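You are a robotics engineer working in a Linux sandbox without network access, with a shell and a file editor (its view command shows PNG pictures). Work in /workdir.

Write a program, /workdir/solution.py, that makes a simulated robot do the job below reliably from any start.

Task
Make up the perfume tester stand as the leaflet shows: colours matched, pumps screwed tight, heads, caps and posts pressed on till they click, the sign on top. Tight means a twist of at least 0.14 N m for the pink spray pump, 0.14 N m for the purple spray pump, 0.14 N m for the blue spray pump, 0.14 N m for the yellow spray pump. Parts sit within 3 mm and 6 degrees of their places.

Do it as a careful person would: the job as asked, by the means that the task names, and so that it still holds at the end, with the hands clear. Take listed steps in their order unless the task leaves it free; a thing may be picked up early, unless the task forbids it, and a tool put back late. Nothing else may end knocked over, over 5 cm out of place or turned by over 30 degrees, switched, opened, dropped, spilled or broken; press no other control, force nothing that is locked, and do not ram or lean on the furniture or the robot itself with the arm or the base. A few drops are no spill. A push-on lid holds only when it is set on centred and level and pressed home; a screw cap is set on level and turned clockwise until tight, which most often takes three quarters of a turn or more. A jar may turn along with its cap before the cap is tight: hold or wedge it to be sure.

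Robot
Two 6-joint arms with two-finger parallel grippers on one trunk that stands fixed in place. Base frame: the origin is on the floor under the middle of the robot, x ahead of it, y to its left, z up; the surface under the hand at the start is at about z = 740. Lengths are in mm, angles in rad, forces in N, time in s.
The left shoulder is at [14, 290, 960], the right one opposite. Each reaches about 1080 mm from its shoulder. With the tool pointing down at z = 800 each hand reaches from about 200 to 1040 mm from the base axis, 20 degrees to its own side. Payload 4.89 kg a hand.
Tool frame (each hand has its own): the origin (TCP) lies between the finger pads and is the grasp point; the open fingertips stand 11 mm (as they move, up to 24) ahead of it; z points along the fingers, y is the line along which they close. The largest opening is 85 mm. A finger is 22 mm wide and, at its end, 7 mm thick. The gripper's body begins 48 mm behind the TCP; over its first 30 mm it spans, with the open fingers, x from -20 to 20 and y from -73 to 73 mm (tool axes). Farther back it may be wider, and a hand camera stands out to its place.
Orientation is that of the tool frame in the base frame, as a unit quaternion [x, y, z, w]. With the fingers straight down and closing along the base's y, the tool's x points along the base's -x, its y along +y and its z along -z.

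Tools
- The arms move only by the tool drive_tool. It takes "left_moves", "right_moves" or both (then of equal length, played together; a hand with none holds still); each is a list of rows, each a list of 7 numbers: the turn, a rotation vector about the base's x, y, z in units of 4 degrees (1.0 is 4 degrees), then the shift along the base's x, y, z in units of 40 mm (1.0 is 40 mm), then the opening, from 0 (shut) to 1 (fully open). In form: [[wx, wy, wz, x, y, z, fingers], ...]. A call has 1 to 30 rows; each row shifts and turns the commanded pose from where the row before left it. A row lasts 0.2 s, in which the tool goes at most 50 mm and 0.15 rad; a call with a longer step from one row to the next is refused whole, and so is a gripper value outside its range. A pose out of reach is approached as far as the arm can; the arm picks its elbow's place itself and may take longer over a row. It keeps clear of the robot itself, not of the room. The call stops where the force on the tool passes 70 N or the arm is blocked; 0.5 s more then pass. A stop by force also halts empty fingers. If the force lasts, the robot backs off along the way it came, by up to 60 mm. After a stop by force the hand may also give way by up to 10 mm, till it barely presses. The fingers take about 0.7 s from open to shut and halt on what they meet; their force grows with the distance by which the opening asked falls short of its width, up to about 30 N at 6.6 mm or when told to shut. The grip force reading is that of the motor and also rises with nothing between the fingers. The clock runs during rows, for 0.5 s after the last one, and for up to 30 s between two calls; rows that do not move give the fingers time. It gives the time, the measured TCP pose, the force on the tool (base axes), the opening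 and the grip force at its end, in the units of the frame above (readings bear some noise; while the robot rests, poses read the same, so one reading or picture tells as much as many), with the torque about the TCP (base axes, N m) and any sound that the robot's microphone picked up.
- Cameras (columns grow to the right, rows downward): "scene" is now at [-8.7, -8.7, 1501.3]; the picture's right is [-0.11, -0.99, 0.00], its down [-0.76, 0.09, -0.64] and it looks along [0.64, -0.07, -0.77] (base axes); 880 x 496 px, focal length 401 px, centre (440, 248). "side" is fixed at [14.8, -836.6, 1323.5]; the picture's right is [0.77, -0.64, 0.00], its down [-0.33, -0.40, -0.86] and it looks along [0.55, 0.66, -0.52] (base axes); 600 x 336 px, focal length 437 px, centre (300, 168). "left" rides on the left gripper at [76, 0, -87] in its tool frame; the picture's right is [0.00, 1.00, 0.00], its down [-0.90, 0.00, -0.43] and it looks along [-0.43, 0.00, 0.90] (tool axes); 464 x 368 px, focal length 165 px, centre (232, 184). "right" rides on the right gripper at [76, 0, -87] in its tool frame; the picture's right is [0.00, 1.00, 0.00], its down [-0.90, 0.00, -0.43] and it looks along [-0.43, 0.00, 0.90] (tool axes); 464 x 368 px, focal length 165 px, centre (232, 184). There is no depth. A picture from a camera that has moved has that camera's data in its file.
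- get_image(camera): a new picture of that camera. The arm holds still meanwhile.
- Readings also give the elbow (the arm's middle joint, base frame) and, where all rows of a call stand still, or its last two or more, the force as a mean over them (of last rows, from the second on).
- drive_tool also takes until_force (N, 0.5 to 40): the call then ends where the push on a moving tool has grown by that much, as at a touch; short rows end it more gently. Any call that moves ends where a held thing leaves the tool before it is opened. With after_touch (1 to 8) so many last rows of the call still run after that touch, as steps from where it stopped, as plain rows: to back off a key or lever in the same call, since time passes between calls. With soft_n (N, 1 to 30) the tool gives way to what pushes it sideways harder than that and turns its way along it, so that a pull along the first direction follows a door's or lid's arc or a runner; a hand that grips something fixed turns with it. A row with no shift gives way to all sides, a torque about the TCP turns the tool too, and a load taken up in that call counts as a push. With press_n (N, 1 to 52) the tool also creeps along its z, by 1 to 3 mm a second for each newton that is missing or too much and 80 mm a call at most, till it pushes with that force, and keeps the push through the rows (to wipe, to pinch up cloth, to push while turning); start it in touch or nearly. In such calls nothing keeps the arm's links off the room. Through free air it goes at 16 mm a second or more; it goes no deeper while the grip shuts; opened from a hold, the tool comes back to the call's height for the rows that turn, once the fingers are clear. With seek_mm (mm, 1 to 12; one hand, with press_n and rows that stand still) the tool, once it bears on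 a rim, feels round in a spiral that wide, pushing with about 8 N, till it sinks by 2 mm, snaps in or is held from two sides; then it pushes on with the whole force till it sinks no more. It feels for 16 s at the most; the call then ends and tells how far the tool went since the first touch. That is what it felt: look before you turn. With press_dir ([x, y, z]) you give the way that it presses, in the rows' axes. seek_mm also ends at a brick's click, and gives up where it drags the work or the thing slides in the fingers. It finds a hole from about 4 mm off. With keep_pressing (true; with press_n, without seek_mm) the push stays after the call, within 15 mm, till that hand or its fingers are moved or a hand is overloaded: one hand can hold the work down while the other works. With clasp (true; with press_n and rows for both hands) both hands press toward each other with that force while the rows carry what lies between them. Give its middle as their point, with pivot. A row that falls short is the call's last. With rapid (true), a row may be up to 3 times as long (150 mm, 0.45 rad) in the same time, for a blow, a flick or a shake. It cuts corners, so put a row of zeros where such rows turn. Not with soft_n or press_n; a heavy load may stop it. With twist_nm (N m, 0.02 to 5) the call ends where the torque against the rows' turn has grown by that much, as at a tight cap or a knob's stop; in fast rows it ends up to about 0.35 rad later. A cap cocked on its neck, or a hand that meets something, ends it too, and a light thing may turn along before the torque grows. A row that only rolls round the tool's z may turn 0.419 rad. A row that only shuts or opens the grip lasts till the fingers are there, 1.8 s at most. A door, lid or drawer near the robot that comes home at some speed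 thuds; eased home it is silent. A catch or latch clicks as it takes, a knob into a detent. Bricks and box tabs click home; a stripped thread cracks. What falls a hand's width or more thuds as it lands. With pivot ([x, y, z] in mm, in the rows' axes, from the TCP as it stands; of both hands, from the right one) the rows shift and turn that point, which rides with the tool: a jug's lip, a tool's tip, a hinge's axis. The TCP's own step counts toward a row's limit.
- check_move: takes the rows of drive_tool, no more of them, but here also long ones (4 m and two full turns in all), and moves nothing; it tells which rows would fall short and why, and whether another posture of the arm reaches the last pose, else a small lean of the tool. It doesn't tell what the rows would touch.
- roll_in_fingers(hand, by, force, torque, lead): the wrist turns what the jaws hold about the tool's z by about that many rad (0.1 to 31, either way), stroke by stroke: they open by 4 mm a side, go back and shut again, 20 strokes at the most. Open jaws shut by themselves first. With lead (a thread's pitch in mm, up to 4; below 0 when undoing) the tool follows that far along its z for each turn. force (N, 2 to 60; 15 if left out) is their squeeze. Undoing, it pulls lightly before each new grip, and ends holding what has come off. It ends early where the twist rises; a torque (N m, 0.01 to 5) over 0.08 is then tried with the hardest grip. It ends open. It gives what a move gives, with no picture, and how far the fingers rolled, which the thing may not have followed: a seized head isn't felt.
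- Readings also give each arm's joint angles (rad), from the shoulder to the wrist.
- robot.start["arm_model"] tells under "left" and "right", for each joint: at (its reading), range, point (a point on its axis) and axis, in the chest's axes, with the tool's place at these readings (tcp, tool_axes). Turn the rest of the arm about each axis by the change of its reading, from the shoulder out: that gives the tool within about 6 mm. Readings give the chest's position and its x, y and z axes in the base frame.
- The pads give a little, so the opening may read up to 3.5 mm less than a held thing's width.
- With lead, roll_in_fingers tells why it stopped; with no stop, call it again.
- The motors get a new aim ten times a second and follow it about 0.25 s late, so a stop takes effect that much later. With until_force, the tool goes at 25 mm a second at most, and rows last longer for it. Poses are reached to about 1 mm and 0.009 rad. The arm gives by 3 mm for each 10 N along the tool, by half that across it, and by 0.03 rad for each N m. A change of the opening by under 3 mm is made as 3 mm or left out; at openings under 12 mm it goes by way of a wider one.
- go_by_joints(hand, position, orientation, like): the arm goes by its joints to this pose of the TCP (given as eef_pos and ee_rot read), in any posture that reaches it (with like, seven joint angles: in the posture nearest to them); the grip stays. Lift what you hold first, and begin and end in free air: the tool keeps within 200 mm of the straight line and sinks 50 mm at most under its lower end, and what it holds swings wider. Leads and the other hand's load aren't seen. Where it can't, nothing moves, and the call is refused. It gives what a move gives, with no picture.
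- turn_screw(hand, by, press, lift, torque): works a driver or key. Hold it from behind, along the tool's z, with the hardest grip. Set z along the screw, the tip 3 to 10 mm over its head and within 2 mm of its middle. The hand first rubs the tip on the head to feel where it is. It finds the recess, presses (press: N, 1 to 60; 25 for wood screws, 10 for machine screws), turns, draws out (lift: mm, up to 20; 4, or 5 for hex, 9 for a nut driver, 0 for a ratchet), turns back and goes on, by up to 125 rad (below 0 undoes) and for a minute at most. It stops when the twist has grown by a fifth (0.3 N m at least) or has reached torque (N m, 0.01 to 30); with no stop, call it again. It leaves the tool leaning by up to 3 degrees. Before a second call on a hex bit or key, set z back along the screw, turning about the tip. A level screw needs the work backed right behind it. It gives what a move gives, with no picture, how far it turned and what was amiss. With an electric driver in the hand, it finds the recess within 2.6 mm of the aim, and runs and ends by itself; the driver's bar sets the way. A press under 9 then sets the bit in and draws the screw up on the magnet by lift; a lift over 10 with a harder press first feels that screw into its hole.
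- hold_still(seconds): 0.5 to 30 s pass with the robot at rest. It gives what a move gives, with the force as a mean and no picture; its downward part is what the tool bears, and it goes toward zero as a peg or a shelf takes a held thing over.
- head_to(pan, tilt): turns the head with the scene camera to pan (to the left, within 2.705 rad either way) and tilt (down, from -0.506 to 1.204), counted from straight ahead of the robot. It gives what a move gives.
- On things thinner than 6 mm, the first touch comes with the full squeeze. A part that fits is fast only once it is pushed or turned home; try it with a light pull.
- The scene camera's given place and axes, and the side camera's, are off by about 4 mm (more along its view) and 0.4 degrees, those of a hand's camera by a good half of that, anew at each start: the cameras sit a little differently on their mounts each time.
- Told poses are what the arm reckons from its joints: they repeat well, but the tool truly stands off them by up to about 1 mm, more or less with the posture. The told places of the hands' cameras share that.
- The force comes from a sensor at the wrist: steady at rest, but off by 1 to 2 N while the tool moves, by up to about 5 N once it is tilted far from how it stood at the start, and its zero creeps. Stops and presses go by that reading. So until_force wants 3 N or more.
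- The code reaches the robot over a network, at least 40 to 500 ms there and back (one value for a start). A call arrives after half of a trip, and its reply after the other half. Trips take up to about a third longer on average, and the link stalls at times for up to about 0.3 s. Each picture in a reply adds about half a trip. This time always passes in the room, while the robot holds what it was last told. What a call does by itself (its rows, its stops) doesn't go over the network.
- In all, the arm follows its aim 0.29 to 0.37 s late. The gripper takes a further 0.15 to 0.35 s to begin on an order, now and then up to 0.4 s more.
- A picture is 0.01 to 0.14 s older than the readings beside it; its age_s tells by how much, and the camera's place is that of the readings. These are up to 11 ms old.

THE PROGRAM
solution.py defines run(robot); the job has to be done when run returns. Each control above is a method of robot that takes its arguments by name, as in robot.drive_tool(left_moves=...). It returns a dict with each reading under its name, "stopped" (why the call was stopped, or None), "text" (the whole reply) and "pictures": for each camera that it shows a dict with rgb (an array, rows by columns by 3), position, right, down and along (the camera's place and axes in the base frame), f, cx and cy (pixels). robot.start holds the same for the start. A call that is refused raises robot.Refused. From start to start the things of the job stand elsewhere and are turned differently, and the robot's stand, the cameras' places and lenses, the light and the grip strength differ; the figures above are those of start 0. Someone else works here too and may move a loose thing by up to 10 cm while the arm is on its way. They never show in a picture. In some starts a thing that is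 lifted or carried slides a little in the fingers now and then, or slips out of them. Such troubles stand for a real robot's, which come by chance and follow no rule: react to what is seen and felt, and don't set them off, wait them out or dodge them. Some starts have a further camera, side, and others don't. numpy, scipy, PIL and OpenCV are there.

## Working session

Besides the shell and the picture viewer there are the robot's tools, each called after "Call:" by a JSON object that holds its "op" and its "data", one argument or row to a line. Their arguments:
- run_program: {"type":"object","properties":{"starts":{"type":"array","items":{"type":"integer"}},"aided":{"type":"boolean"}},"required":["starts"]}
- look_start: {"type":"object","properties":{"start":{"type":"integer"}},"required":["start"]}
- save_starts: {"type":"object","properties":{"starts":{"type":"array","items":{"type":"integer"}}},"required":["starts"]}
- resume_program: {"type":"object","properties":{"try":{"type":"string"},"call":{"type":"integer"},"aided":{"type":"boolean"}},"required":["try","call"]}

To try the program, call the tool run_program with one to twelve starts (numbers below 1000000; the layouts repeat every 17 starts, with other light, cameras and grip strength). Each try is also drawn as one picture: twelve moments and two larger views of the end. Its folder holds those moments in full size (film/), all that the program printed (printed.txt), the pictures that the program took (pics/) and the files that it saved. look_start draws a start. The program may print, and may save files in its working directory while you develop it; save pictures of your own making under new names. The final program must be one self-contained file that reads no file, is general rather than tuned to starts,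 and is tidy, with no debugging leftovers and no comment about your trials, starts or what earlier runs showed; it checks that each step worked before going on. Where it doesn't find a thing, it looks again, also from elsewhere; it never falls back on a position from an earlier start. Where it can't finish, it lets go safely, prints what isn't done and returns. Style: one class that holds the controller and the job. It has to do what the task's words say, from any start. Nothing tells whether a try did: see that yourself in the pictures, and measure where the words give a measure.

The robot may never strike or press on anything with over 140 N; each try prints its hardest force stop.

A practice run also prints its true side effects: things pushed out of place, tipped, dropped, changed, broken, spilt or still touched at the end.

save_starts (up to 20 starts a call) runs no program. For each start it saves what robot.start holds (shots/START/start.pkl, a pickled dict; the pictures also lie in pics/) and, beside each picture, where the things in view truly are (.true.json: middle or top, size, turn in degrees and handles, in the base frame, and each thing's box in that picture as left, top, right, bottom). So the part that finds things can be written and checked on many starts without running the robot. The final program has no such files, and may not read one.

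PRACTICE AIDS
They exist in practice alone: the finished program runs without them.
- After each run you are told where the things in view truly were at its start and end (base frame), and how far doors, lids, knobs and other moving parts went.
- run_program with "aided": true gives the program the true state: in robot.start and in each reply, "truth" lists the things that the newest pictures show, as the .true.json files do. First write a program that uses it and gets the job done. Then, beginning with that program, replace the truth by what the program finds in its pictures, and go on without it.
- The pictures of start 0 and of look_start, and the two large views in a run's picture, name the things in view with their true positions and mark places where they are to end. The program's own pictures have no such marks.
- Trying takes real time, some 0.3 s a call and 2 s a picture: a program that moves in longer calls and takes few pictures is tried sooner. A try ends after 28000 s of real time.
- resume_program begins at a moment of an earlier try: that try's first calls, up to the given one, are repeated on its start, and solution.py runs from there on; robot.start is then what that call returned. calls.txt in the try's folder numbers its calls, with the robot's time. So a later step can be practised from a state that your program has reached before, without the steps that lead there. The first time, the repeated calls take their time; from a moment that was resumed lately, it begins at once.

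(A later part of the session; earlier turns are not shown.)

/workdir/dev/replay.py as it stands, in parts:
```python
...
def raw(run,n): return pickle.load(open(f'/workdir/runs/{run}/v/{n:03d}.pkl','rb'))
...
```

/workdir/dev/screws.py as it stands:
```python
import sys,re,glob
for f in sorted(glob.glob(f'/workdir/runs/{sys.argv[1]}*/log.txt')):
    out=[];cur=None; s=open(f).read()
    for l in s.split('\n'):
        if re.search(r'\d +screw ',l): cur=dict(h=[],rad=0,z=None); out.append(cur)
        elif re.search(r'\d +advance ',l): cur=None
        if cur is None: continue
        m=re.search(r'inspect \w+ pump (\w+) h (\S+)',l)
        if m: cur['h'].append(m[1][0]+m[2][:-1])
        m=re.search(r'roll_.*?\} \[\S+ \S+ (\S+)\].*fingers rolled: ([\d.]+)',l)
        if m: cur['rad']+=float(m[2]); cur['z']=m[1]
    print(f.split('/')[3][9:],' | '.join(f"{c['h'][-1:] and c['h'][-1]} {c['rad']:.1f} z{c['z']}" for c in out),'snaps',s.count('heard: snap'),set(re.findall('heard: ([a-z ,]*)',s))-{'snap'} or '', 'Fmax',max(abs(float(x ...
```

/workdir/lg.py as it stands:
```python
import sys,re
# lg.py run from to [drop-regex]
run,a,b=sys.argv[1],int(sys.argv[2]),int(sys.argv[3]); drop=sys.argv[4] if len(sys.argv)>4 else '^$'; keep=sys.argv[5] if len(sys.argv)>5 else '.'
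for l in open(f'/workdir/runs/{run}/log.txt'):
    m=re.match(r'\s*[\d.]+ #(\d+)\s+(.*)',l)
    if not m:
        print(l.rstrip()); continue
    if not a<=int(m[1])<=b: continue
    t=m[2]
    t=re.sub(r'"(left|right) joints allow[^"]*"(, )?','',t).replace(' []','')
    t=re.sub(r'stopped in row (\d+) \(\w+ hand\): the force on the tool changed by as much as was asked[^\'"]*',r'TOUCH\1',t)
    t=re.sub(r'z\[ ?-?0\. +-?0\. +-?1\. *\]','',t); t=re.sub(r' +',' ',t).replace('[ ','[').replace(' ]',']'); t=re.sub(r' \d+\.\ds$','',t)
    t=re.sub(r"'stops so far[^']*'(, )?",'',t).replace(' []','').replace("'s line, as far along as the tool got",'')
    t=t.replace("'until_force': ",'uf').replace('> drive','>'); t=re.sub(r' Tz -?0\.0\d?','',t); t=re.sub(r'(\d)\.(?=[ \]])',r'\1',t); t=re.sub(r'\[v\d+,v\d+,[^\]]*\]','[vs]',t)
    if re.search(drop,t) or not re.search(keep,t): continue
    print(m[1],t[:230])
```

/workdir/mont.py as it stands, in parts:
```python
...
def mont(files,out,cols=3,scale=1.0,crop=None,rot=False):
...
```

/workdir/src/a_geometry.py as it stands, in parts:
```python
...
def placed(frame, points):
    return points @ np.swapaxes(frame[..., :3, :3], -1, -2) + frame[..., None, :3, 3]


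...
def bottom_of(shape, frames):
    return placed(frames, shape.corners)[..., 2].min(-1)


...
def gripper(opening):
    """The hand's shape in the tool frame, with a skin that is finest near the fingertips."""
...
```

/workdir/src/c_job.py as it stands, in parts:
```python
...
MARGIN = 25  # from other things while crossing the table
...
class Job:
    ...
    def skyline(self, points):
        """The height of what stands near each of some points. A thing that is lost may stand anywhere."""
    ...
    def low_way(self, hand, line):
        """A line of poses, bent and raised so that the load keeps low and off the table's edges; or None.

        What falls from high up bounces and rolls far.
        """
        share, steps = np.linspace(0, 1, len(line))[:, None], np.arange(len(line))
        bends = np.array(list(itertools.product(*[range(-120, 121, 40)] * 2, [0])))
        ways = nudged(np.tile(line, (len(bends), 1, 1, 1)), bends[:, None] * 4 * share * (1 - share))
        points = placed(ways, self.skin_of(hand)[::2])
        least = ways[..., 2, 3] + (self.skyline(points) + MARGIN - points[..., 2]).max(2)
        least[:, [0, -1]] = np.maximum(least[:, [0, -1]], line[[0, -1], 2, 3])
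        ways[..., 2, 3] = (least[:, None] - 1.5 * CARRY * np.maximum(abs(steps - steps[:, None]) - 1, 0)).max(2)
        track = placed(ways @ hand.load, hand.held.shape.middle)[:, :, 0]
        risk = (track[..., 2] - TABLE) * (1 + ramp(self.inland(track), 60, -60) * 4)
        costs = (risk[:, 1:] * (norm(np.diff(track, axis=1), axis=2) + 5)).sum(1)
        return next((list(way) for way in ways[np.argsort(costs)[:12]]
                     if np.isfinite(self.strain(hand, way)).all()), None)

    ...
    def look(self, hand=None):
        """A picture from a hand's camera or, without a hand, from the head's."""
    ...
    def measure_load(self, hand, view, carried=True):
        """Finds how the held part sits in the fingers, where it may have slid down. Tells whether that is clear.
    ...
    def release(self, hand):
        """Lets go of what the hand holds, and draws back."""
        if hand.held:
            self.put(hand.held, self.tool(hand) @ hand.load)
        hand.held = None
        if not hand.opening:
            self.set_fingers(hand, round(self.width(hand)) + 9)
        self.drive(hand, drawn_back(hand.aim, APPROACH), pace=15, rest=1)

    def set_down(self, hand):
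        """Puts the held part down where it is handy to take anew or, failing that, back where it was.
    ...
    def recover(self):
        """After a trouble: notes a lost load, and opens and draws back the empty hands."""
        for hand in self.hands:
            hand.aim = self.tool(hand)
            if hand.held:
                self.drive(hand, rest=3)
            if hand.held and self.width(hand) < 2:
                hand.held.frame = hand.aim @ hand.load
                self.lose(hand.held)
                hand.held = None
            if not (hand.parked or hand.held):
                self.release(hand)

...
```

Call:
{"op": "run_program", "data": {
  "starts": [228,224,231,218,216,213],
  "aided": true
}}

```text
start 228: the program ran to its end; ended at 1601 s after 530 calls; force stops 0; side effects: none; picture: runs/029_start228/film.png
truly, at the start (base frame, mm): tester stand middle [538.0, -38.0, 755.0], turned -87.0 degrees; pink perfume bottle middle [517.0, 325.0, 782.0], turned 91.0 degrees; purple perfume bottle middle [479.0, 158.0, 782.0], turned -66.0 degrees; blue perfume bottle middle [675.0, 2.0, 782.0], turned -144.0 degrees; yellow perfume bottle middle [455.0, 222.0, 782.0], turned 110.0 degrees; scent sign middle [735.0, 198.0, 765.0], turned -87.0 degrees; pink spray pump middle [784.0, -390.0, 755.0], turned 134.0 degrees; pink spray head middle [394.0, -111.0, 748.0], turned 146.0 degrees; pink dust cap middle [472.0, -440.0, 756.0], turned -53.0 degrees; purple spray pump middle [590.0, -588.0, 755.0], turned 6.0 degrees; purple spray head middle [581.0, -366.0, 748.0], turned -58.0 degrees; purple dust cap middle [586.0, -227.0, 756.0], turned -13.0 degrees; blue spray pump middle [482.0, -250.0, 755.0], turned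 48.0 degrees; blue spray head middle [587.0, -441.0, 748.0], turned -91.0 degrees; blue dust cap middle [733.0, -103.0, 756.0], turned -28.0 degrees; yellow spray pump middle [760.0, -259.0, 755.0], turned -136.0 degrees
truly, at the end (base frame, mm): tester stand middle [538.0, -38.0, 755.0], turned -87.0 degrees; pink perfume bottle middle [508.0, 66.0, 790.0], turned 5.0 degrees; purple perfume bottle middle [512.0, -4.0, 790.0], turned -84.0 degrees; blue perfume bottle middle [516.0, -74.0, 790.0], turned -175.0 degrees; yellow perfume bottle middle [520.0, -144.0, 790.0], turned 94.0 degrees; scent sign middle [735.0, 198.0, 765.0], turned -87.0 degrees; pink spray pump middle [508.0, 66.0, 809.0], turned 164.0 degrees; pink spray head middle [394.0, -111.0, 748.0], turned 146.0 degrees; pink dust cap middle [472.0, -440.0, 756.0], turned -53.0 degrees; purple spray pump middle [512.0, -4.0, 809.0], turned -145.0 degrees; purple spray head middle [581.0, -366.0, 748.0], turned -58.0 degrees; purple dust cap middle [586.0, -227.0, 756.0], turned -13.0 degrees; blue spray pump middle [516.0, -74.0, 809.0], turned -153.0 degrees; blue spray head middle [587.0, -441.0, 748.0], turned -91.0 degrees; blue dust cap middle [733.0, -103.0, 756.0], turned -28.0 degrees; yellow spray pump middle [520.0, -144.0, 809.0], turned -167.0 degrees
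purple pump to the leaflet
purple pump lean 5.0
yellow pump lean -4.5
blue pump lean 4.5
blue pump: it doesn't go in
blue pump: it doesn't go in
blue pump lean 4.5
pink pump lean -4.0
The stand is made up.

start 224: the program ran to its end; ended at 1274 s after 395 calls; force stops 0; side effects: none; picture: runs/029_start224/film.png
truly, at the start (base frame, mm): tester stand middle [661.0, -84.0, 755.0], turned -90.0 degrees; pink perfume bottle middle [949.0, 255.0, 782.0], turned 93.0 degrees; purple perfume bottle middle [578.0, 305.0, 782.0], turned 80.0 degrees; blue perfume bottle middle [550.0, 126.0, 782.0], turned -92.0 degrees; yellow perfume bottle middle [795.0, 360.0, 782.0], turned 123.0 degrees; scent sign middle [847.0, -46.0, 765.0], turned -112.0 degrees; pink spray pump middle [788.0, -580.0, 755.0], turned -69.0 degrees; pink spray head middle [571.0, -491.0, 748.0], turned 90.0 degrees; pink dust cap middle [534.0, -11.0, 756.0], turned -152.0 degrees; purple spray pump middle [699.0, -463.0, 755.0], turned -152.0 degrees; purple spray head middle [594.0, -607.0, 748.0], turned -178.0 degrees; purple dust cap middle [855.0, -429.0, 756.0], turned -174.0 degrees; blue spray pump middle [530.0, -195.0, 755.0], turned -133.0 degrees; blue spray head middle [831.0, -361.0, 748.0], turned 42.0 degrees; blue dust cap middle [697.0, -377.0, 756.0], turned -54.0 degrees; yellow spray pump middle [625.0, -285.0, 755.0], turned -54.0 degrees
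truly, at the end (base frame, mm): tester stand middle [661.0, -84.0, 755.0], turned -90.0 degrees; pink perfume bottle middle [637.0, 21.0, 790.0], turned 2.0 degrees; purple perfume bottle middle [637.0, -49.0, 790.0], turned 1.0 degrees; blue perfume bottle middle [638.0, -119.0, 790.0], turned 1.0 degrees; yellow perfume bottle middle [638.0, -189.0, 790.0], turned 1.0 degrees; scent sign middle [847.0, -46.0, 765.0], turned -112.0 degrees; pink spray pump middle [637.0, 21.0, 809.0], turned 127.0 degrees; pink spray head middle [571.0, -491.0, 748.0], turned 90.0 degrees; pink dust cap middle [534.0, -11.0, 756.0], turned -152.0 degrees; purple spray pump middle [637.0, -49.0, 809.0], turned 176.0 degrees; purple spray head middle [594.0, -607.0, 748.0], turned -178.0 degrees; purple dust cap middle [855.0, -429.0, 756.0], turned -174.0 degrees; blue spray pump middle [638.0, -119.0, 809.0], turned -106.0 degrees; blue spray head middle [831.0, -361.0, 748.0], turned 42.0 degrees; blue dust cap middle [697.0, -377.0, 756.0], turned -54.0 degrees; yellow spray pump middle [638.0, -189.0, 809.0], turned 170.0 degrees
purple bottle: stopped in row 18 (left hand): the held thing left the tool; the commanded pose is now the measured one
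pink pump to the leaflet
purple pump lean -4.0
yellow pump lean 4.5
blue pump: stopped in row 14 (right hand): the held thing left the tool; the commanded pose is now the measured one
blue pump lean -4.5
pink pump lean 4.0
pink pump: it sits askew in the fingers
The stand is made up.

start 231: the program ran to its end; ended at 1423 s after 437 calls; force stops 1, the hardest at 70 N; side effects: none; picture: runs/029_start231/film.png
truly, at the start (base frame, mm): tester stand middle [509.0, -46.0, 755.0], turned 84.0 degrees; pink perfume bottle middle [676.0, 136.0, 782.0], turned 78.0 degrees; purple perfume bottle middle [514.0, 153.0, 782.0], turned 145.0 degrees; blue perfume bottle middle [388.0, -204.0, 782.0], turned -158.0 degrees; yellow perfume bottle middle [516.0, 412.0, 782.0], turned 89.0 degrees; scent sign middle [746.0, -21.0, 765.0], turned -59.0 degrees; pink spray pump middle [561.0, -291.0, 755.0], turned -59.0 degrees; pink spray head middle [528.0, -415.0, 748.0], turned 46.0 degrees; pink dust cap middle [595.0, -455.0, 756.0], turned -13.0 degrees; purple spray pump middle [455.0, -346.0, 755.0], turned 114.0 degrees; purple spray head middle [760.0, -196.0, 748.0], turned -75.0 degrees; purple dust cap middle [437.0, -487.0, 756.0], turned -154.0 degrees; blue spray pump middle [756.0, -251.0, 755.0], turned -176.0 degrees; blue spray head middle [867.0, -443.0, 748.0], turned 163.0 degrees; blue dust cap middle [675.0, -202.0, 756.0], turned -10.0 degrees; yellow spray pump middle [575.0, -572.0, 755.0], turned 140.0 degrees
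truly, at the end (base frame, mm): tester stand middle [509.0, -46.0, 755.0], turned 84.0 degrees; pink perfume bottle middle [522.0, -153.0, 790.0], turned -94.0 degrees; purple perfume bottle middle [529.0, -83.0, 790.0], turned 175.0 degrees; blue perfume bottle middle [536.0, -13.0, 790.0], turned -5.0 degrees; yellow perfume bottle middle [543.0, 56.0, 790.0], turned 87.0 degrees; scent sign middle [746.0, -21.0, 765.0], turned -59.0 degrees; pink spray pump middle [522.0, -153.0, 809.0], turned -105.0 degrees; pink spray head middle [528.0, -415.0, 748.0], turned 46.0 degrees; pink dust cap middle [595.0, -455.0, 756.0], turned -13.0 degrees; purple spray pump middle [529.0, -83.0, 809.0], turned -30.0 degrees; purple spray head middle [760.0, -196.0, 748.0], turned -75.0 degrees; purple dust cap middle [437.0, -487.0, 756.0], turned -154.0 degrees; blue spray pump middle [536.0, -13.0, 809.0], turned 91.0 degrees; blue spray head middle [867.0, -443.0, 748.0], turned 163.0 degrees; blue dust cap middle [675.0, -202.0, 756.0], turned -10.0 degrees; yellow spray pump middle [543.0, 56.0, 809.0], turned 164.0 degrees
yellow bottle: stopped in row 7 (left hand): the force on the tool passed its limit at 70 N (the readings are from after the stop); the commanded pose is now the measured one
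yellow bottle: it sits askew in the fingers
purple pump to the leaflet
purple pump: the fingers missed it
blue pump lean 5.0
purple pump lean 5.0
pink pump lean -4.0
yellow pump lean 4.5
The stand is made up.

start 218: the program ran to its end; ended at 1176 s after 361 calls; force stops 0; side effects: none; picture: runs/029_start218/film.png
truly, at the start (base frame, mm): tester stand middle [615.0, -104.0, 755.0], turned -5.0 degrees; pink perfume bottle middle [592.0, 135.0, 782.0], turned -112.0 degrees; purple perfume bottle middle [624.0, 243.0, 782.0], turned 1.0 degrees; blue perfume bottle middle [790.0, 60.0, 782.0], turned 82.0 degrees; yellow perfume bottle middle [514.0, 33.0, 782.0], turned 140.0 degrees; scent sign middle [850.0, 65.0, 765.0], turned 87.0 degrees; pink spray pump middle [849.0, -238.0, 755.0], turned -82.0 degrees; pink spray head middle [565.0, -228.0, 748.0], turned 12.0 degrees; pink dust cap middle [703.0, -238.0, 756.0], turned 96.0 degrees; purple spray pump middle [794.0, -142.0, 755.0], turned 58.0 degrees; purple spray head middle [678.0, -397.0, 748.0], turned 146.0 degrees; purple dust cap middle [895.0, -455.0, 756.0], turned -119.0 degrees; blue spray pump middle [527.0, -386.0, 755.0], turned -48.0 degrees; blue spray head middle [946.0, -340.0, 748.0], turned 37.0 degrees; blue dust cap middle [651.0, -247.0, 756.0], turned -66.0 degrees; yellow spray pump middle [543.0, -487.0, 755.0], turned 18.0 degrees
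truly, at the end (base frame, mm): tester stand middle [615.0, -104.0, 755.0], turned -5.0 degrees; pink perfume bottle middle [509.0, -119.0, 790.0], turned 177.0 degrees; purple perfume bottle middle [578.0, -125.0, 790.0], turned 86.0 degrees; blue perfume bottle middle [648.0, -131.0, 790.0], turned 87.0 degrees; yellow perfume bottle middle [718.0, -136.0, 790.0], turned 177.0 degrees; scent sign middle [850.0, 65.0, 765.0], turned 87.0 degrees; pink spray pump middle [509.0, -119.0, 809.0], turned 178.0 degrees; pink spray head middle [565.0, -228.0, 748.0], turned 12.0 degrees; pink dust cap middle [703.0, -238.0, 756.0], turned 96.0 degrees; purple spray pump middle [578.0, -125.0, 809.0], turned -80.0 degrees; purple spray head middle [678.0, -397.0, 748.0], turned 146.0 degrees; purple dust cap middle [895.0, -455.0, 756.0], turned -119.0 degrees; blue spray pump middle [648.0, -131.0, 809.0], turned -91.0 degrees; blue spray head middle [946.0, -340.0, 748.0], turned 37.0 degrees; blue dust cap middle [651.0, -247.0, 756.0], turned -66.0 degrees; yellow spray pump middle [718.0, -136.0, 809.0], turned -112.0 degrees
yellow pump to the leaflet
pink pump lean -5.0
blue pump lean -4.5
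purple pump lean 4.5
yellow pump lean -4.5
The stand is made up.

start 216: the program ran to its end; ended at 1134 s after 360 calls; force stops 0; side effects: none; picture: runs/029_start216/film.png
truly, at the start (base frame, mm): tester stand middle [527.0, -113.0, 755.0], turned -93.0 degrees; pink perfume bottle middle [645.0, 284.0, 782.0], turned 160.0 degrees; purple perfume bottle middle [711.0, 75.0, 782.0], turned 130.0 degrees; blue perfume bottle middle [413.0, 56.0, 782.0], turned -80.0 degrees; yellow perfume bottle middle [584.0, 107.0, 782.0], turned 158.0 degrees; scent sign middle [788.0, -26.0, 765.0], turned -85.0 degrees; pink spray pump middle [672.0, -101.0, 755.0], turned 56.0 degrees; pink spray head middle [409.0, -481.0, 748.0], turned -102.0 degrees; pink dust cap middle [687.0, -252.0, 756.0], turned -57.0 degrees; purple spray pump middle [744.0, -241.0, 755.0], turned 101.0 degrees; purple spray head middle [534.0, -329.0, 748.0], turned -134.0 degrees; purple dust cap middle [529.0, -621.0, 756.0], turned -9.0 degrees; blue spray pump middle [503.0, -430.0, 755.0], turned -119.0 degrees; blue spray head middle [720.0, -622.0, 748.0], turned 56.0 degrees; blue dust cap middle [409.0, -255.0, 756.0], turned -97.0 degrees; yellow spray pump middle [542.0, -556.0, 755.0], turned 171.0 degrees
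truly, at the end (base frame, mm): tester stand middle [527.0, -113.0, 755.0], turned -93.0 degrees; pink perfume bottle middle [508.0, -7.0, 790.0], turned 87.0 degrees; purple perfume bottle middle [505.0, -77.0, 790.0], turned 89.0 degrees; blue perfume bottle middle [501.0, -147.0, 790.0], turned -92.0 degrees; yellow perfume bottle middle [498.0, -217.0, 790.0], turned 90.0 degrees; scent sign middle [788.0, -26.0, 765.0], turned -85.0 degrees; pink spray pump middle [508.0, -7.0, 809.0], turned 104.0 degrees; pink spray head middle [409.0, -481.0, 748.0], turned -102.0 degrees; pink dust cap middle [687.0, -252.0, 756.0], turned -57.0 degrees; purple spray pump middle [505.0, -77.0, 809.0], turned 170.0 degrees; purple spray head middle [534.0, -329.0, 748.0], turned -134.0 degrees; purple dust cap middle [529.0, -621.0, 756.0], turned -9.0 degrees; blue spray pump middle [501.0, -147.0, 809.0], turned -107.0 degrees; blue spray head middle [720.0, -622.0, 748.0], turned 56.0 degrees; blue dust cap middle [409.0, -255.0, 756.0], turned -97.0 degrees; yellow spray pump middle [498.0, -217.0, 809.0], turned -105.0 degrees
blue pump to the leaflet
pink pump lean 5.0
purple pump lean -4.5
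blue pump lean 4.5
yellow pump lean -4.0
The stand is made up.

start 213: the program ran to its end; ended at 1206 s after 327 calls; force stops 0; side effects: none; picture: runs/029_start213/film.png
truly, at the start (base frame, mm): tester stand middle [473.0, -118.0, 755.0], turned -101.0 degrees; pink perfume bottle middle [429.0, 175.0, 782.0], turned -84.0 degrees; purple perfume bottle middle [460.0, 239.0, 782.0], turned -146.0 degrees; blue perfume bottle middle [552.0, 181.0, 782.0], turned 16.0 degrees; yellow perfume bottle middle [685.0, 83.0, 782.0], turned 6.0 degrees; scent sign middle [653.0, -83.0, 765.0], turned -72.0 degrees; pink spray pump middle [501.0, -479.0, 755.0], turned 118.0 degrees; pink spray head middle [413.0, -427.0, 748.0], turned -130.0 degrees; pink dust cap middle [478.0, -374.0, 756.0], turned -115.0 degrees; purple spray pump middle [704.0, -433.0, 755.0], turned 88.0 degrees; purple spray head middle [437.0, -480.0, 748.0], turned 0.0 degrees; purple dust cap middle [535.0, -314.0, 756.0], turned -161.0 degrees; blue spray pump middle [712.0, -294.0, 755.0], turned -37.0 degrees; blue spray head middle [440.0, -591.0, 748.0], turned 104.0 degrees; blue dust cap middle [347.0, -438.0, 756.0], turned -62.0 degrees; yellow spray pump middle [690.0, -562.0, 755.0], turned 57.0 degrees
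truly, at the end (base frame, mm): tester stand middle [474.0, -118.0, 755.0], turned -101.0 degrees; pink perfume bottle middle [469.0, -10.0, 790.0], turned -99.0 degrees; purple perfume bottle middle [457.0, -79.0, 790.0], turned 81.0 degrees; blue perfume bottle middle [444.0, -148.0, 790.0], turned -98.0 degrees; yellow perfume bottle middle [431.0, -217.0, 790.0], turned -100.0 degrees; scent sign middle [653.0, -83.0, 765.0], turned -72.0 degrees; pink spray pump middle [469.0, -10.0, 809.0], turned -158.0 degrees; pink spray head middle [413.0, -427.0, 748.0], turned -130.0 degrees; pink dust cap middle [478.0, -374.0, 756.0], turned -115.0 degrees; purple spray pump middle [457.0, -79.0, 809.0], turned 171.0 degrees; purple spray head middle [437.0, -480.0, 748.0], turned 0.0 degrees; purple dust cap middle [535.0, -314.0, 756.0], turned -161.0 degrees; blue spray pump middle [444.0, -148.0, 809.0], turned -82.0 degrees; blue spray head middle [440.0, -591.0, 748.0], turned 104.0 degrees; blue dust cap middle [347.0, -438.0, 756.0], turned -62.0 degrees; yellow spray pump middle [431.0, -217.0, 809.0], turned -68.0 degrees
wall: there is no way to take it
blue pump lean -4.0
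pink pump lean -4.5
yellow pump lean 4.5
purple pump lean -4.5
The stand is made up.
```

```bash
cd /workdir; n=$(grep -m1 "passed its limit" runs/029_start231/log.txt | sed -E 's/.*#([0-9]+).*/\1/'); python lg.py 029_start231 $((n-16)) $((n+22)) | cut -c1-230
```

```text
92 > r 26 {uf10} [536.5, -13.1, 817.5] F [0.8, 1.0, 1.1] w 34.8 28.8 ["TOUCH26"]
92 lower right [536.73 -13.67 748]y84.4 -> 0.39
92 release right
93 > r 2 [536.5, -13.1, 817.5] F [0.5, 0.8, 0.6] w 44.5 0.0
94 > r 4 [536.4, -13.2, 862.3] F [0.1, 0.5, 0.0] w 44.5 0.1
95 look 35
95 best_fit the stand [v35] sup 0.96 col 0.76 d[-0.05 -0.27 -0] r[-0 0 -0]
95 sight_seat blue bottle [0 0 0]
95 best_fit blue bottle [v35] sup 0.85 col 0.49 d[-0 -0.18 -0.33] r[0 -0 -0]
95 inspect blue bottle True h -0.33
95 advance yellow bottle plan(yellow bottle left cost=2.0 w=36 lean=-0 at=[516 411 808.93]y0.3)
95 fetch plan(yellow bottle left cost=2.0 w=36 lean=-0 at=[516 411 808.93]y0.3)
95 park right
96 > r 18 [329.4, -600.1, 1080.2] F [-0.1, 0.4, 0.0] w 44.5 0.1
97 > l 11 [517.2, 411.5, 906.0] F [-0.5, 0.9, -0.4] w 44.5 0.2
98 look 36
98 best_fit yellow bottle [v36] sup 0.94 col 0.67 d[0.55 0.82 0] r[0 0 -1.02]
98 sight yellow bottle left -> True
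99 > l 3 {uf5} [517.3, 412.7, 896.2] F [-0.7, 0.7, -0.1] w 44.5 0.2
100 > l 13 {uf5} [517.2, 412.5, 837.7] F [-0.7, -0.8, -0.7] w 44.5 0.1
101 look 37
101 best_fit yellow bottle [v37] sup 0.92 col 0.70 d[-0.22 0.06 0] r[-0 0 -0.31]
101 sight yellow bottle left -> True
102 > l 3 {uf5} [516.6, 412.5, 832.3] F [-0.4, -0.1, 0.9] w 44.5 0.1
103 > l 5 {uf5} [516.5, 411.8, 812.5] F [-0.8, 0.1, 0.3] w 44.5 0.0
104 > l 4 {uf5} [516.6, 411.8, 806.8] F [-0.5, -0.5, -0.1] w 44.5 0.0
105 > l 2 [516.6, 411.7, 806.8] F [-0.9, -0.7, -0.4] w 34.8 29.1
106 look 38
106 best_fit yellow bottle [v38] sup 0.76 col 0.69 d[-0.11 -0.33 -0.05] r[-0.03 0.02 0.02]
107 > l 3 [516.3, 411.7, 837.4] F [-0.5, 0.1, -1.5] w 34.8 29.0
107 insert left [543.5 55.73 748]y-95.6
108 > l 30 [529.1, 378.9, 834.4] F [-0.7, 0.2, 0.8] w 35.9 0.4 ['stopped in row 7 (left hand): the force on the tool passed its limit at 70 N (the readings are from after the stop); the commanded pose is now the measured one']
108 !! insert RuntimeError('stopped in row 7 (left hand): the force on the tool passed its limit at 70 N (the readings are from after the stop); the commanded pose is now the measured one')
108 !! advance RuntimeError('stopped in row 7 (left hand): the force on the tool passed its limit at 70 N (the readings are from after the stop); the commanded pose is now the measured one')
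108 recover 
109 > l 3 [528.8, 378.9, 835.6] F [-1.2, -0.2, 4.6] w 17.9 29.5
109 advance yellow bottle None
109 insert left [543.5 55.73 748]y-95.6
110 > l 30 [542.6, 95.6, 862.6] F [0.5, 2.8, 0.4] w 17.9 29.2
111 > l 6 [543.1, 55.7, 872.9] F [0.1, 0.1, -0.7] w 17.9 29.5
112 look 39
112 best_fit yellow bottle [v39] sup 0.50 col 0.35 d[-0.22 -0.08 -33.88] r[-0.04 0.03 -0]
112 !! insert RuntimeError('it sits askew in the fingers')
112 !! advance RuntimeError('it sits askew in the fingers')
112 recover 
113 > l 3 [543.0, 55.6, 872.7] F [0.1, 0.0, -0.7] w 17.9 29.5
113 advance yellow bottle None
113 set_down left
114 > l 30 [800.4, 117.7, 865.7] F [-0.6, -0.4, -0.8] w 17.9 29.7
115 > l 9 [803.7, 172.5, 900.6] F [-0.7, 0.0, -1.7] w 17.9 29.7
116 look 40
116 best_fit yellow bottle [v40] sup 0.43 col 0.23 d[0.18 -0.19 -0.06] r[-0 -0.02 -0]
117 > l 1 {uf4} [804.0, 172.2, 890.8] F [-0.8, 0.0, -0.5] w 17.9 29.3
118 > l 9 {uf4} [803.8, 172.6, 850.7] F [-0.5, 0.4, -1.0] w 17.9 29.8
119 > l 15 {uf4} [804.2, 172.5, 838.8] F [-1.2, 0.5, 0.6] w 17.9 29.6 ["TOUCH11"]
119 release left
120 > l 2 [804.2, 172.5, 838.8] F [-1.0, 0.4, -0.2] w 27.3 0.0
121 > l 5 [803.9, 172.6, 883.9] F [-0.4, 0.1, -1.0] w 27.3 0.0
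121 advance yellow bottle None
121 locate yellow bottle
122 > l 30 [868.5, 234.6, 959.1] F [-0.7, 0.0, -0.8] w 85.3 0.0
123 look 41
124 > l 15 [741.5, 233.8, 959.2] F [-0.2, -0.4, -0.6] w 85.3 0.1
125 look 42
126 > l 15 [741.4, 107.1, 959.7] F [-1.2, 0.0, -0.2] w 85.3 0.0
127 look 43
128 > l 15 [868.7, 107.3, 959.2] F [-1.4, -0.1, -0.4] w 85.3 0.0
129 look 44
129 spot_fallen yellow bottle [vs]
129 measure the stand [vs] [1.50,1.50,0,0,0,0.01] -> 0.74 d[-0.5 -0.28 0] r[-0 -0 0.13] [508.88 -46.72 740]y84.5
129 best_fit yellow bottle [vs] sup 0.20 col -0.63 d[0.11 -0.51 3.2] r[0 -0 -0.06]
129 search yellow bottle [vs] inf -> [[794.76 146.46 740]y-114.3,0.74]
130 > l 30 [859.8, 191.4, 915.8] F [-0.8, -0.3, 0.6] w 85.3 0.1
```

```bash
cd /workdir; for s in 228 224 231 218 216 213; do echo $s; python lg.py 029_start$s 0 999 '^$' 'LEAN|^lower .* 820\]' | sed -E 's/lower.*-> //' | tr '\n' ' ' ; echo; done; python dev/screws.py 029
```

```text
228
188 LEAN 5.0 195 69.97 198 57.15 202 10.59 249 LEAN -4.5 257 11.96 260 11.86 263 11.91 266 11.78 313 LEAN 4.5 320 69.47 323 56.18 326 69.49 334 69.47 337 56.04 340 69.57 379 LEAN 4.5 386 70.18 389 56.63 393 10.29 440 LEAN -4.0 449 12.24 452 12.09 455 12.05 458 11.95 461 12.05 464 12.25 467 12.34 470 11.97 473 12.11 476 12.19 479 12.37 482 12.03 485 12.29 488 12.11 491 12.44 494 12.08 497 12.26 500 12.43 502 15.64 505 11.85 508 11.87 511 11.67 
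224
213 LEAN -4.0 220 69.66 224 10.53 252 LEAN 4.5 258 68.35 261 55.14 265 8.65 328 LEAN -4.5 336 11.51 365 LEAN 4.0 376 10.05 
231
246 LEAN 5.0 253 68.51 256 55.28 260 8.82 289 LEAN 5.0 297 9.63 344 LEAN -4.0 351 12.34 354 12.60 357 12.03 360 11.73 410 LEAN 4.5 418 10.73 
218
177 LEAN -5.0 185 11.99 188 11.88 191 11.63 219 LEAN -4.5 227 11.62 255 LEAN 4.5 262 69.98 265 57.57 269 10.65 316 LEAN -4.5 324 12.15 327 12.12 330 11.89 333 12.10 336 12.10 339 12.06 342 11.79 
216
192 LEAN 5.0 200 10.00 230 LEAN -4.5 237 68.54 241 9.14 269 LEAN 4.5 276 67.70 279 66.78 283 8.38 330 LEAN -4.0 337 69.67 341 10.86 
213
186 LEAN -4.0 194 11.11 222 LEAN -4.5 230 11.41 258 LEAN 4.5 265 68.99 268 55.58 272 9.47 300 LEAN -4.5 308 11.32 
213 T-0.4 18.7 z851.0 | T0.6 18.8 z851.4 | T-0.8 17.8 z851.1 | T-0.4 18.9 z851.9 snaps 0  Fmax 8.5
216 T1.6 18.8 z850.7 | F0.0 18.2 z851.3 | T2.6 18.3 z851.5 | T-0.2 18.9 z851.4 snaps 0  Fmax 3.7
218 F0.0 18.7 z851.2 | T-0.1 18.7 z850.6 | T0.1 18.7 z850.2 | T-0.2 18.9 z851.1 snaps 0  Fmax 7.3
224 T-0.5 18.6 z852.1 | T-0.2 18.7 z853.0 | F0.0 18.9 z851.9 | T-0.3 18.6 z852.5 snaps 0  Fmax 7.5
228 T-0.1 18.3 z851.8 | T-0.1 18.7 z852.0 | T-0.3 18.7 z851.8 | T-0.5 18.9 z851.8 snaps 0  Fmax 8.1
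231 F17.1 0.0 zNone | T-0.7 18.8 z850.3 | T-0.5 18.8 z851.4 | T-0.7 18.7 z851.3 | T0.5 18.7 z850.5 snaps 0  Fmax 7.3
```

```bash
cd /workdir; export OMP_NUM_THREADS=1 OPENBLAS_NUM_THREADS=1; python - <<'E'
import sys; sys.path[:0]=['/workdir/dev']
from replay import *
mont([f'runs/029_start231/v/{n:03d}.jpg' for n in (36,38,39,2)],'view/a231.png',2,0.8)
d=raw('029_start231',38)
for k,c,f,kn,m in d['things']: print(k,c,None if f is None else f[:3,3].round(),kn,m, None if f is None else np.degrees(np.arctan2(f[1,0],f[0,0])).round())
print(d['tool'])
E
grep -n "^108\|^ *108\b" runs/029_start231/calls.txt | cut -c1-1500; sed -n 105,112p runs/029_start231/calls.txt | cut -c1-600
```

```text
leaflet None [ 868. -121.  741.] True False -1.0
stand None [509. -46. 740.] True False 84.0
rack None [ 661. -416.  740.] True False -90.0
block None [660. 229. 740.] True False -90.0
sign None [747. -22. 740.] True False 121.0
post None [660. 201. 766.] True False -93.0
post None [659. 259. 765.] True False -90.0
bottle pink [676. 135. 740.] True False 172.0
bottle purple [530. -84. 748.] True True 84.0
bottle blue [537. -14. 748.] True True 84.0
bottle yellow [516. 411. 740.] False False -1.0
pump pink [ 568. -302.  755.] True False -60.0
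pump purple [ 452. -337.  755.] True False 116.0
pump blue [ 747. -253.  755.] True False -178.0
pump yellow [ 568. -567.  755.] True False 142.0
cap pink [ 596. -456.  740.] True False -19.0
cap purple [ 438. -486.  740.] True False 12.0
cap blue [ 677. -204.  740.] True False -164.0
cap yellow [ 801. -385.  740.] True False 74.0
head pink [ 529. -416.  740.] True False 6.0
head purple [ 761. -197.  740.] True False 61.0
head blue [ 868. -444.  740.] True False -1.0
head yellow [ 570. -655.  740.] True False 9.0
[[ -1.     0.01  -0.   516.41]
 [  0.01   1.    -0.   412.07]
 [  0.    -0.    -1.   808.26]
 [  0.     0.     0.     1.  ]]
108:108 241.5 s drive_tool
105 237.5 s drive_tool
106 237.6 s get_image
107 239.3 s drive_tool
108 241.5 s drive_tool
109 243.3 s drive_tool
110 250.4 s drive_tool
111 252.5 s drive_tool
112 252.6 s get_image
```

View /workdir/view/a231.png

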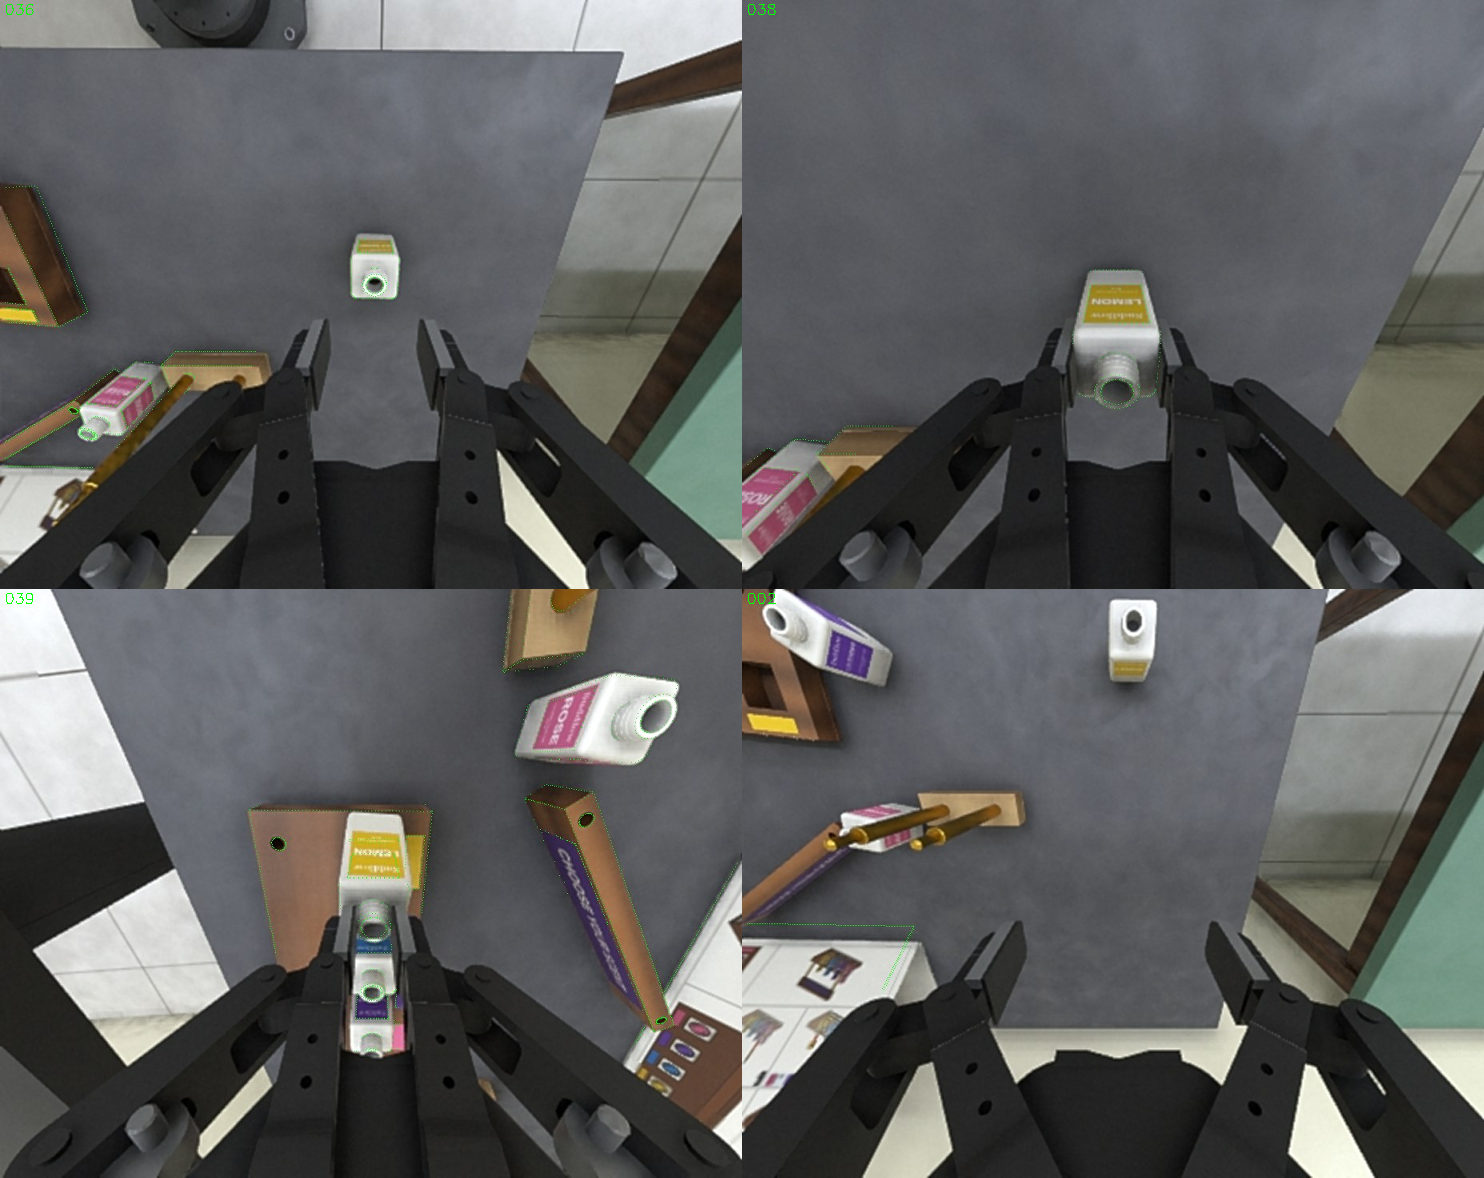

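```bash
cd /workdir; export OMP_NUM_THREADS=1 OPENBLAS_NUM_THREADS=1; python - <<'E'
p='src/c_job.py'; s=open(p).read()
s=s.replace('''        What falls from high up bounces and rolls far.
''','''        What falls from high up bounces and rolls far; what has no room to slide clear of the fingers may jam.
''')
s=s.replace('''        least = ways[..., 2, 3] + (self.skyline(points) + MARGIN - points[..., 2]).max(2)
''','''        tops = placed(line @ hand.load, hand.held.shape.corners)[..., 2].max(1)
        margins = np.maximum(tops - bottom_of(gripper(round(hand.grip)), line) + 6, MARGIN)
        least = ways[..., 2, 3] + (self.skyline(points) - points[..., 2]).max(2) + margins
''')
s=s.replace('''        """After a trouble: notes a lost load, and opens and draws back the empty hands."""''','''        """After a trouble: notes a load that is lost or has slid, and opens and draws back the empty hands."""''')
s=s.replace('''                hand.held = None
            if not (hand.parked or hand.held):
                self.release(hand)
''','''                hand.held = None
            if hand.held:
                self.measure_load(hand, self.look(hand))
            elif not hand.parked:
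                self.release(hand)
''')
open(p,'w').write(s)
E
sed -n '/def low_way/,/def park/p' src/c_job.py; python build.py; cat dev/mock.py | head -60; time python dev/mock.py 0 2
```

```text
    def low_way(self, hand, line):
        """A line of poses, bent and raised so that the load keeps low and off the table's edges; or None.

        What falls from high up bounces and rolls far; what has no room to slide clear of the fingers may jam.
        """
        share, steps = np.linspace(0, 1, len(line))[:, None], np.arange(len(line))
        bends = np.array(list(itertools.product(*[range(-120, 121, 40)] * 2, [0])))
        ways = nudged(np.tile(line, (len(bends), 1, 1, 1)), bends[:, None] * 4 * share * (1 - share))
        points = placed(ways, self.skin_of(hand)[::2])
        tops = placed(line @ hand.load, hand.held.shape.corners)[..., 2].max(1)
        margins = np.maximum(tops - bottom_of(gripper(round(hand.grip)), line) + 6, MARGIN)
        least = ways[..., 2, 3] + (self.skyline(points) - points[..., 2]).max(2) + margins
        least[:, [0, -1]] = np.maximum(least[:, [0, -1]], line[[0, -1], 2, 3])
        ways[..., 2, 3] = (least[:, None] - 1.5 * CARRY * np.maximum(abs(steps - steps[:, None]) - 1, 0)).max(2)
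        track = placed(ways @ hand.load, hand.held.shape.middle)[:, :, 0]
        risk = (track[..., 2] - TABLE) * (1 + ramp(self.inland(track), 60, -60) * 4)
        costs = (risk[:, 1:] * (norm(np.diff(track, axis=1), axis=2) + 5)).sum(1)
        return next((list(way) for way in ways[np.argsort(costs)[:12]]
                     if np.isfinite(self.strain(hand, way)).all()), None)

    def park(self, hand):
import sys; sys.path[:0]=['/workdir/dev']
from simplan import *
import traceback, io, contextlib
def test(seed):
    rng=np.random.default_rng(seed); s=seed%13; job=state(s); job.get_bearings=lambda shift:None
    d=raw('010_start1',30); rgb=cv2.imdecode(d['png'],1); R=dict(job.reading); R.update(text='',stopped=None)
    P={h.name:job.tool(h) for h in job.hands}; bad=[.03,.15,.3][seed%3]
    def reading(h,**k):
        R[h+'_eef_pos']=P[h][:3,3].copy(); R[h+'_ee_rot']=Rotation.from_matrix(P[h][:3,:3]).as_quat(); return {**R,**k}
    def drive_tool(until_force=None,**k):
        (key,rows),=k.items(); h=key[:-6]; assert 0<len(rows)<=30; hand=job.hands[h=='right']; stop=None
        for r in rows:
            assert norm(r[3:6])*40<=50 and np.radians(norm(r[:3])*4)<=.15 and 0<=r[6]<=1,r
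            P[h]=nudged(P[h],np.array(r[3:6])*40,np.radians(np.array(r[:3])*4))
            if until_force and rng.random()<(.15 if not r[6] and abs(r[5])<.04 else bad/12): stop='as was asked'; break
        w=R[h+'_gripper_width']
        R[h+'_gripper_width']=r[6]*85 if r[6] else (0 if rng.random()<bad/10 else w if hand.held else 28.5 if w==42 else max(w-9,0))
        return reading(h,stopped=stop,text='snap'*(rng.random()<.3))
    def get_image(camera):
        F=P[camera]@job.hands[camera=='right'].camera
        return dict(pictures={camera:dict(rgb=rgb,position=F[:3,3],right=F[:3,0],down=F[:3,1],along=F[:3,2],f=165,cx=232,cy=184)})
    job.robot=Record(drive_tool=drive_tool,get_image=get_image,Refused=KeyError,roll_in_fingers=lambda hand,**k:reading(hand,stopped='torque asked' if rng.random()<.5 else None))
    fb=c_job.__dict__.setdefault('_fb',c_job.fit_body); mt=c_job.__dict__.setdefault('_mt',c_job.matcher); st=Record(ok=True)
    lk=job.look
    def look(h=None): st.ok=rng.random()>bad/2; return lk(h)
    job.look=look
    def fit(v,t,sp,p):
        if rng.random()<.02: fb(v,t,sp,p)
        return np.eye(4),(.8 if st.ok else rng.uniform(0,.5))*bool(t)
    def match(v,shape,drawn=False):
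        def f(F):
            return rng.uniform(.4,.8,len(F)) if st.ok else rng.uniform(-.7,.2,len(F)),np.ones(len(F))*.5
        if rng.random()<.02: mt(v,shape,drawn)(np.eye(4)[None])
        return f
    c_job.fit_body,c_job.matcher=fit,match; c_job.climb=lambda m,sh,F,c,st_:(F[0],m(F)[0][0])
    out=io.StringIO()
    try:
        with contextlib.redirect_stdout(out): job.run()
    except Exception: return seed,traceback.format_exc()[-900:]
    L=out.getvalue().strip().split('\n'); return seed,len(L),sorted({l.split(': ')[-1] for l in L[:-1]}),L[-1][:60]
if __name__=='__main__':
    import multiprocessing as mp
    with mp.Pool(2) as p:
        for r in p.imap_unordered(test,range(int(sys.argv[1]),int(sys.argv[2]))): print(*r,flush=True)
1 15 ["it doesn't go in", 'it has moved', 'it has slipped out', "it isn't fast yet", "it isn't on its seat", 'the fingers met something', "the stand isn't where it was"] Not done: yellow bottle, pink pump, purple pump, blue pump, 
0 32 ["it doesn't go in", 'it has moved', 'it is the other way round', "it isn't fast yet", "it isn't on its seat", 'it sits askew in the fingers', 'the fingers met something', "the stand isn't where it was"] The stand is made up.
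real	5m3.823s
user	5m36.675s
sys	0m1.392s
```

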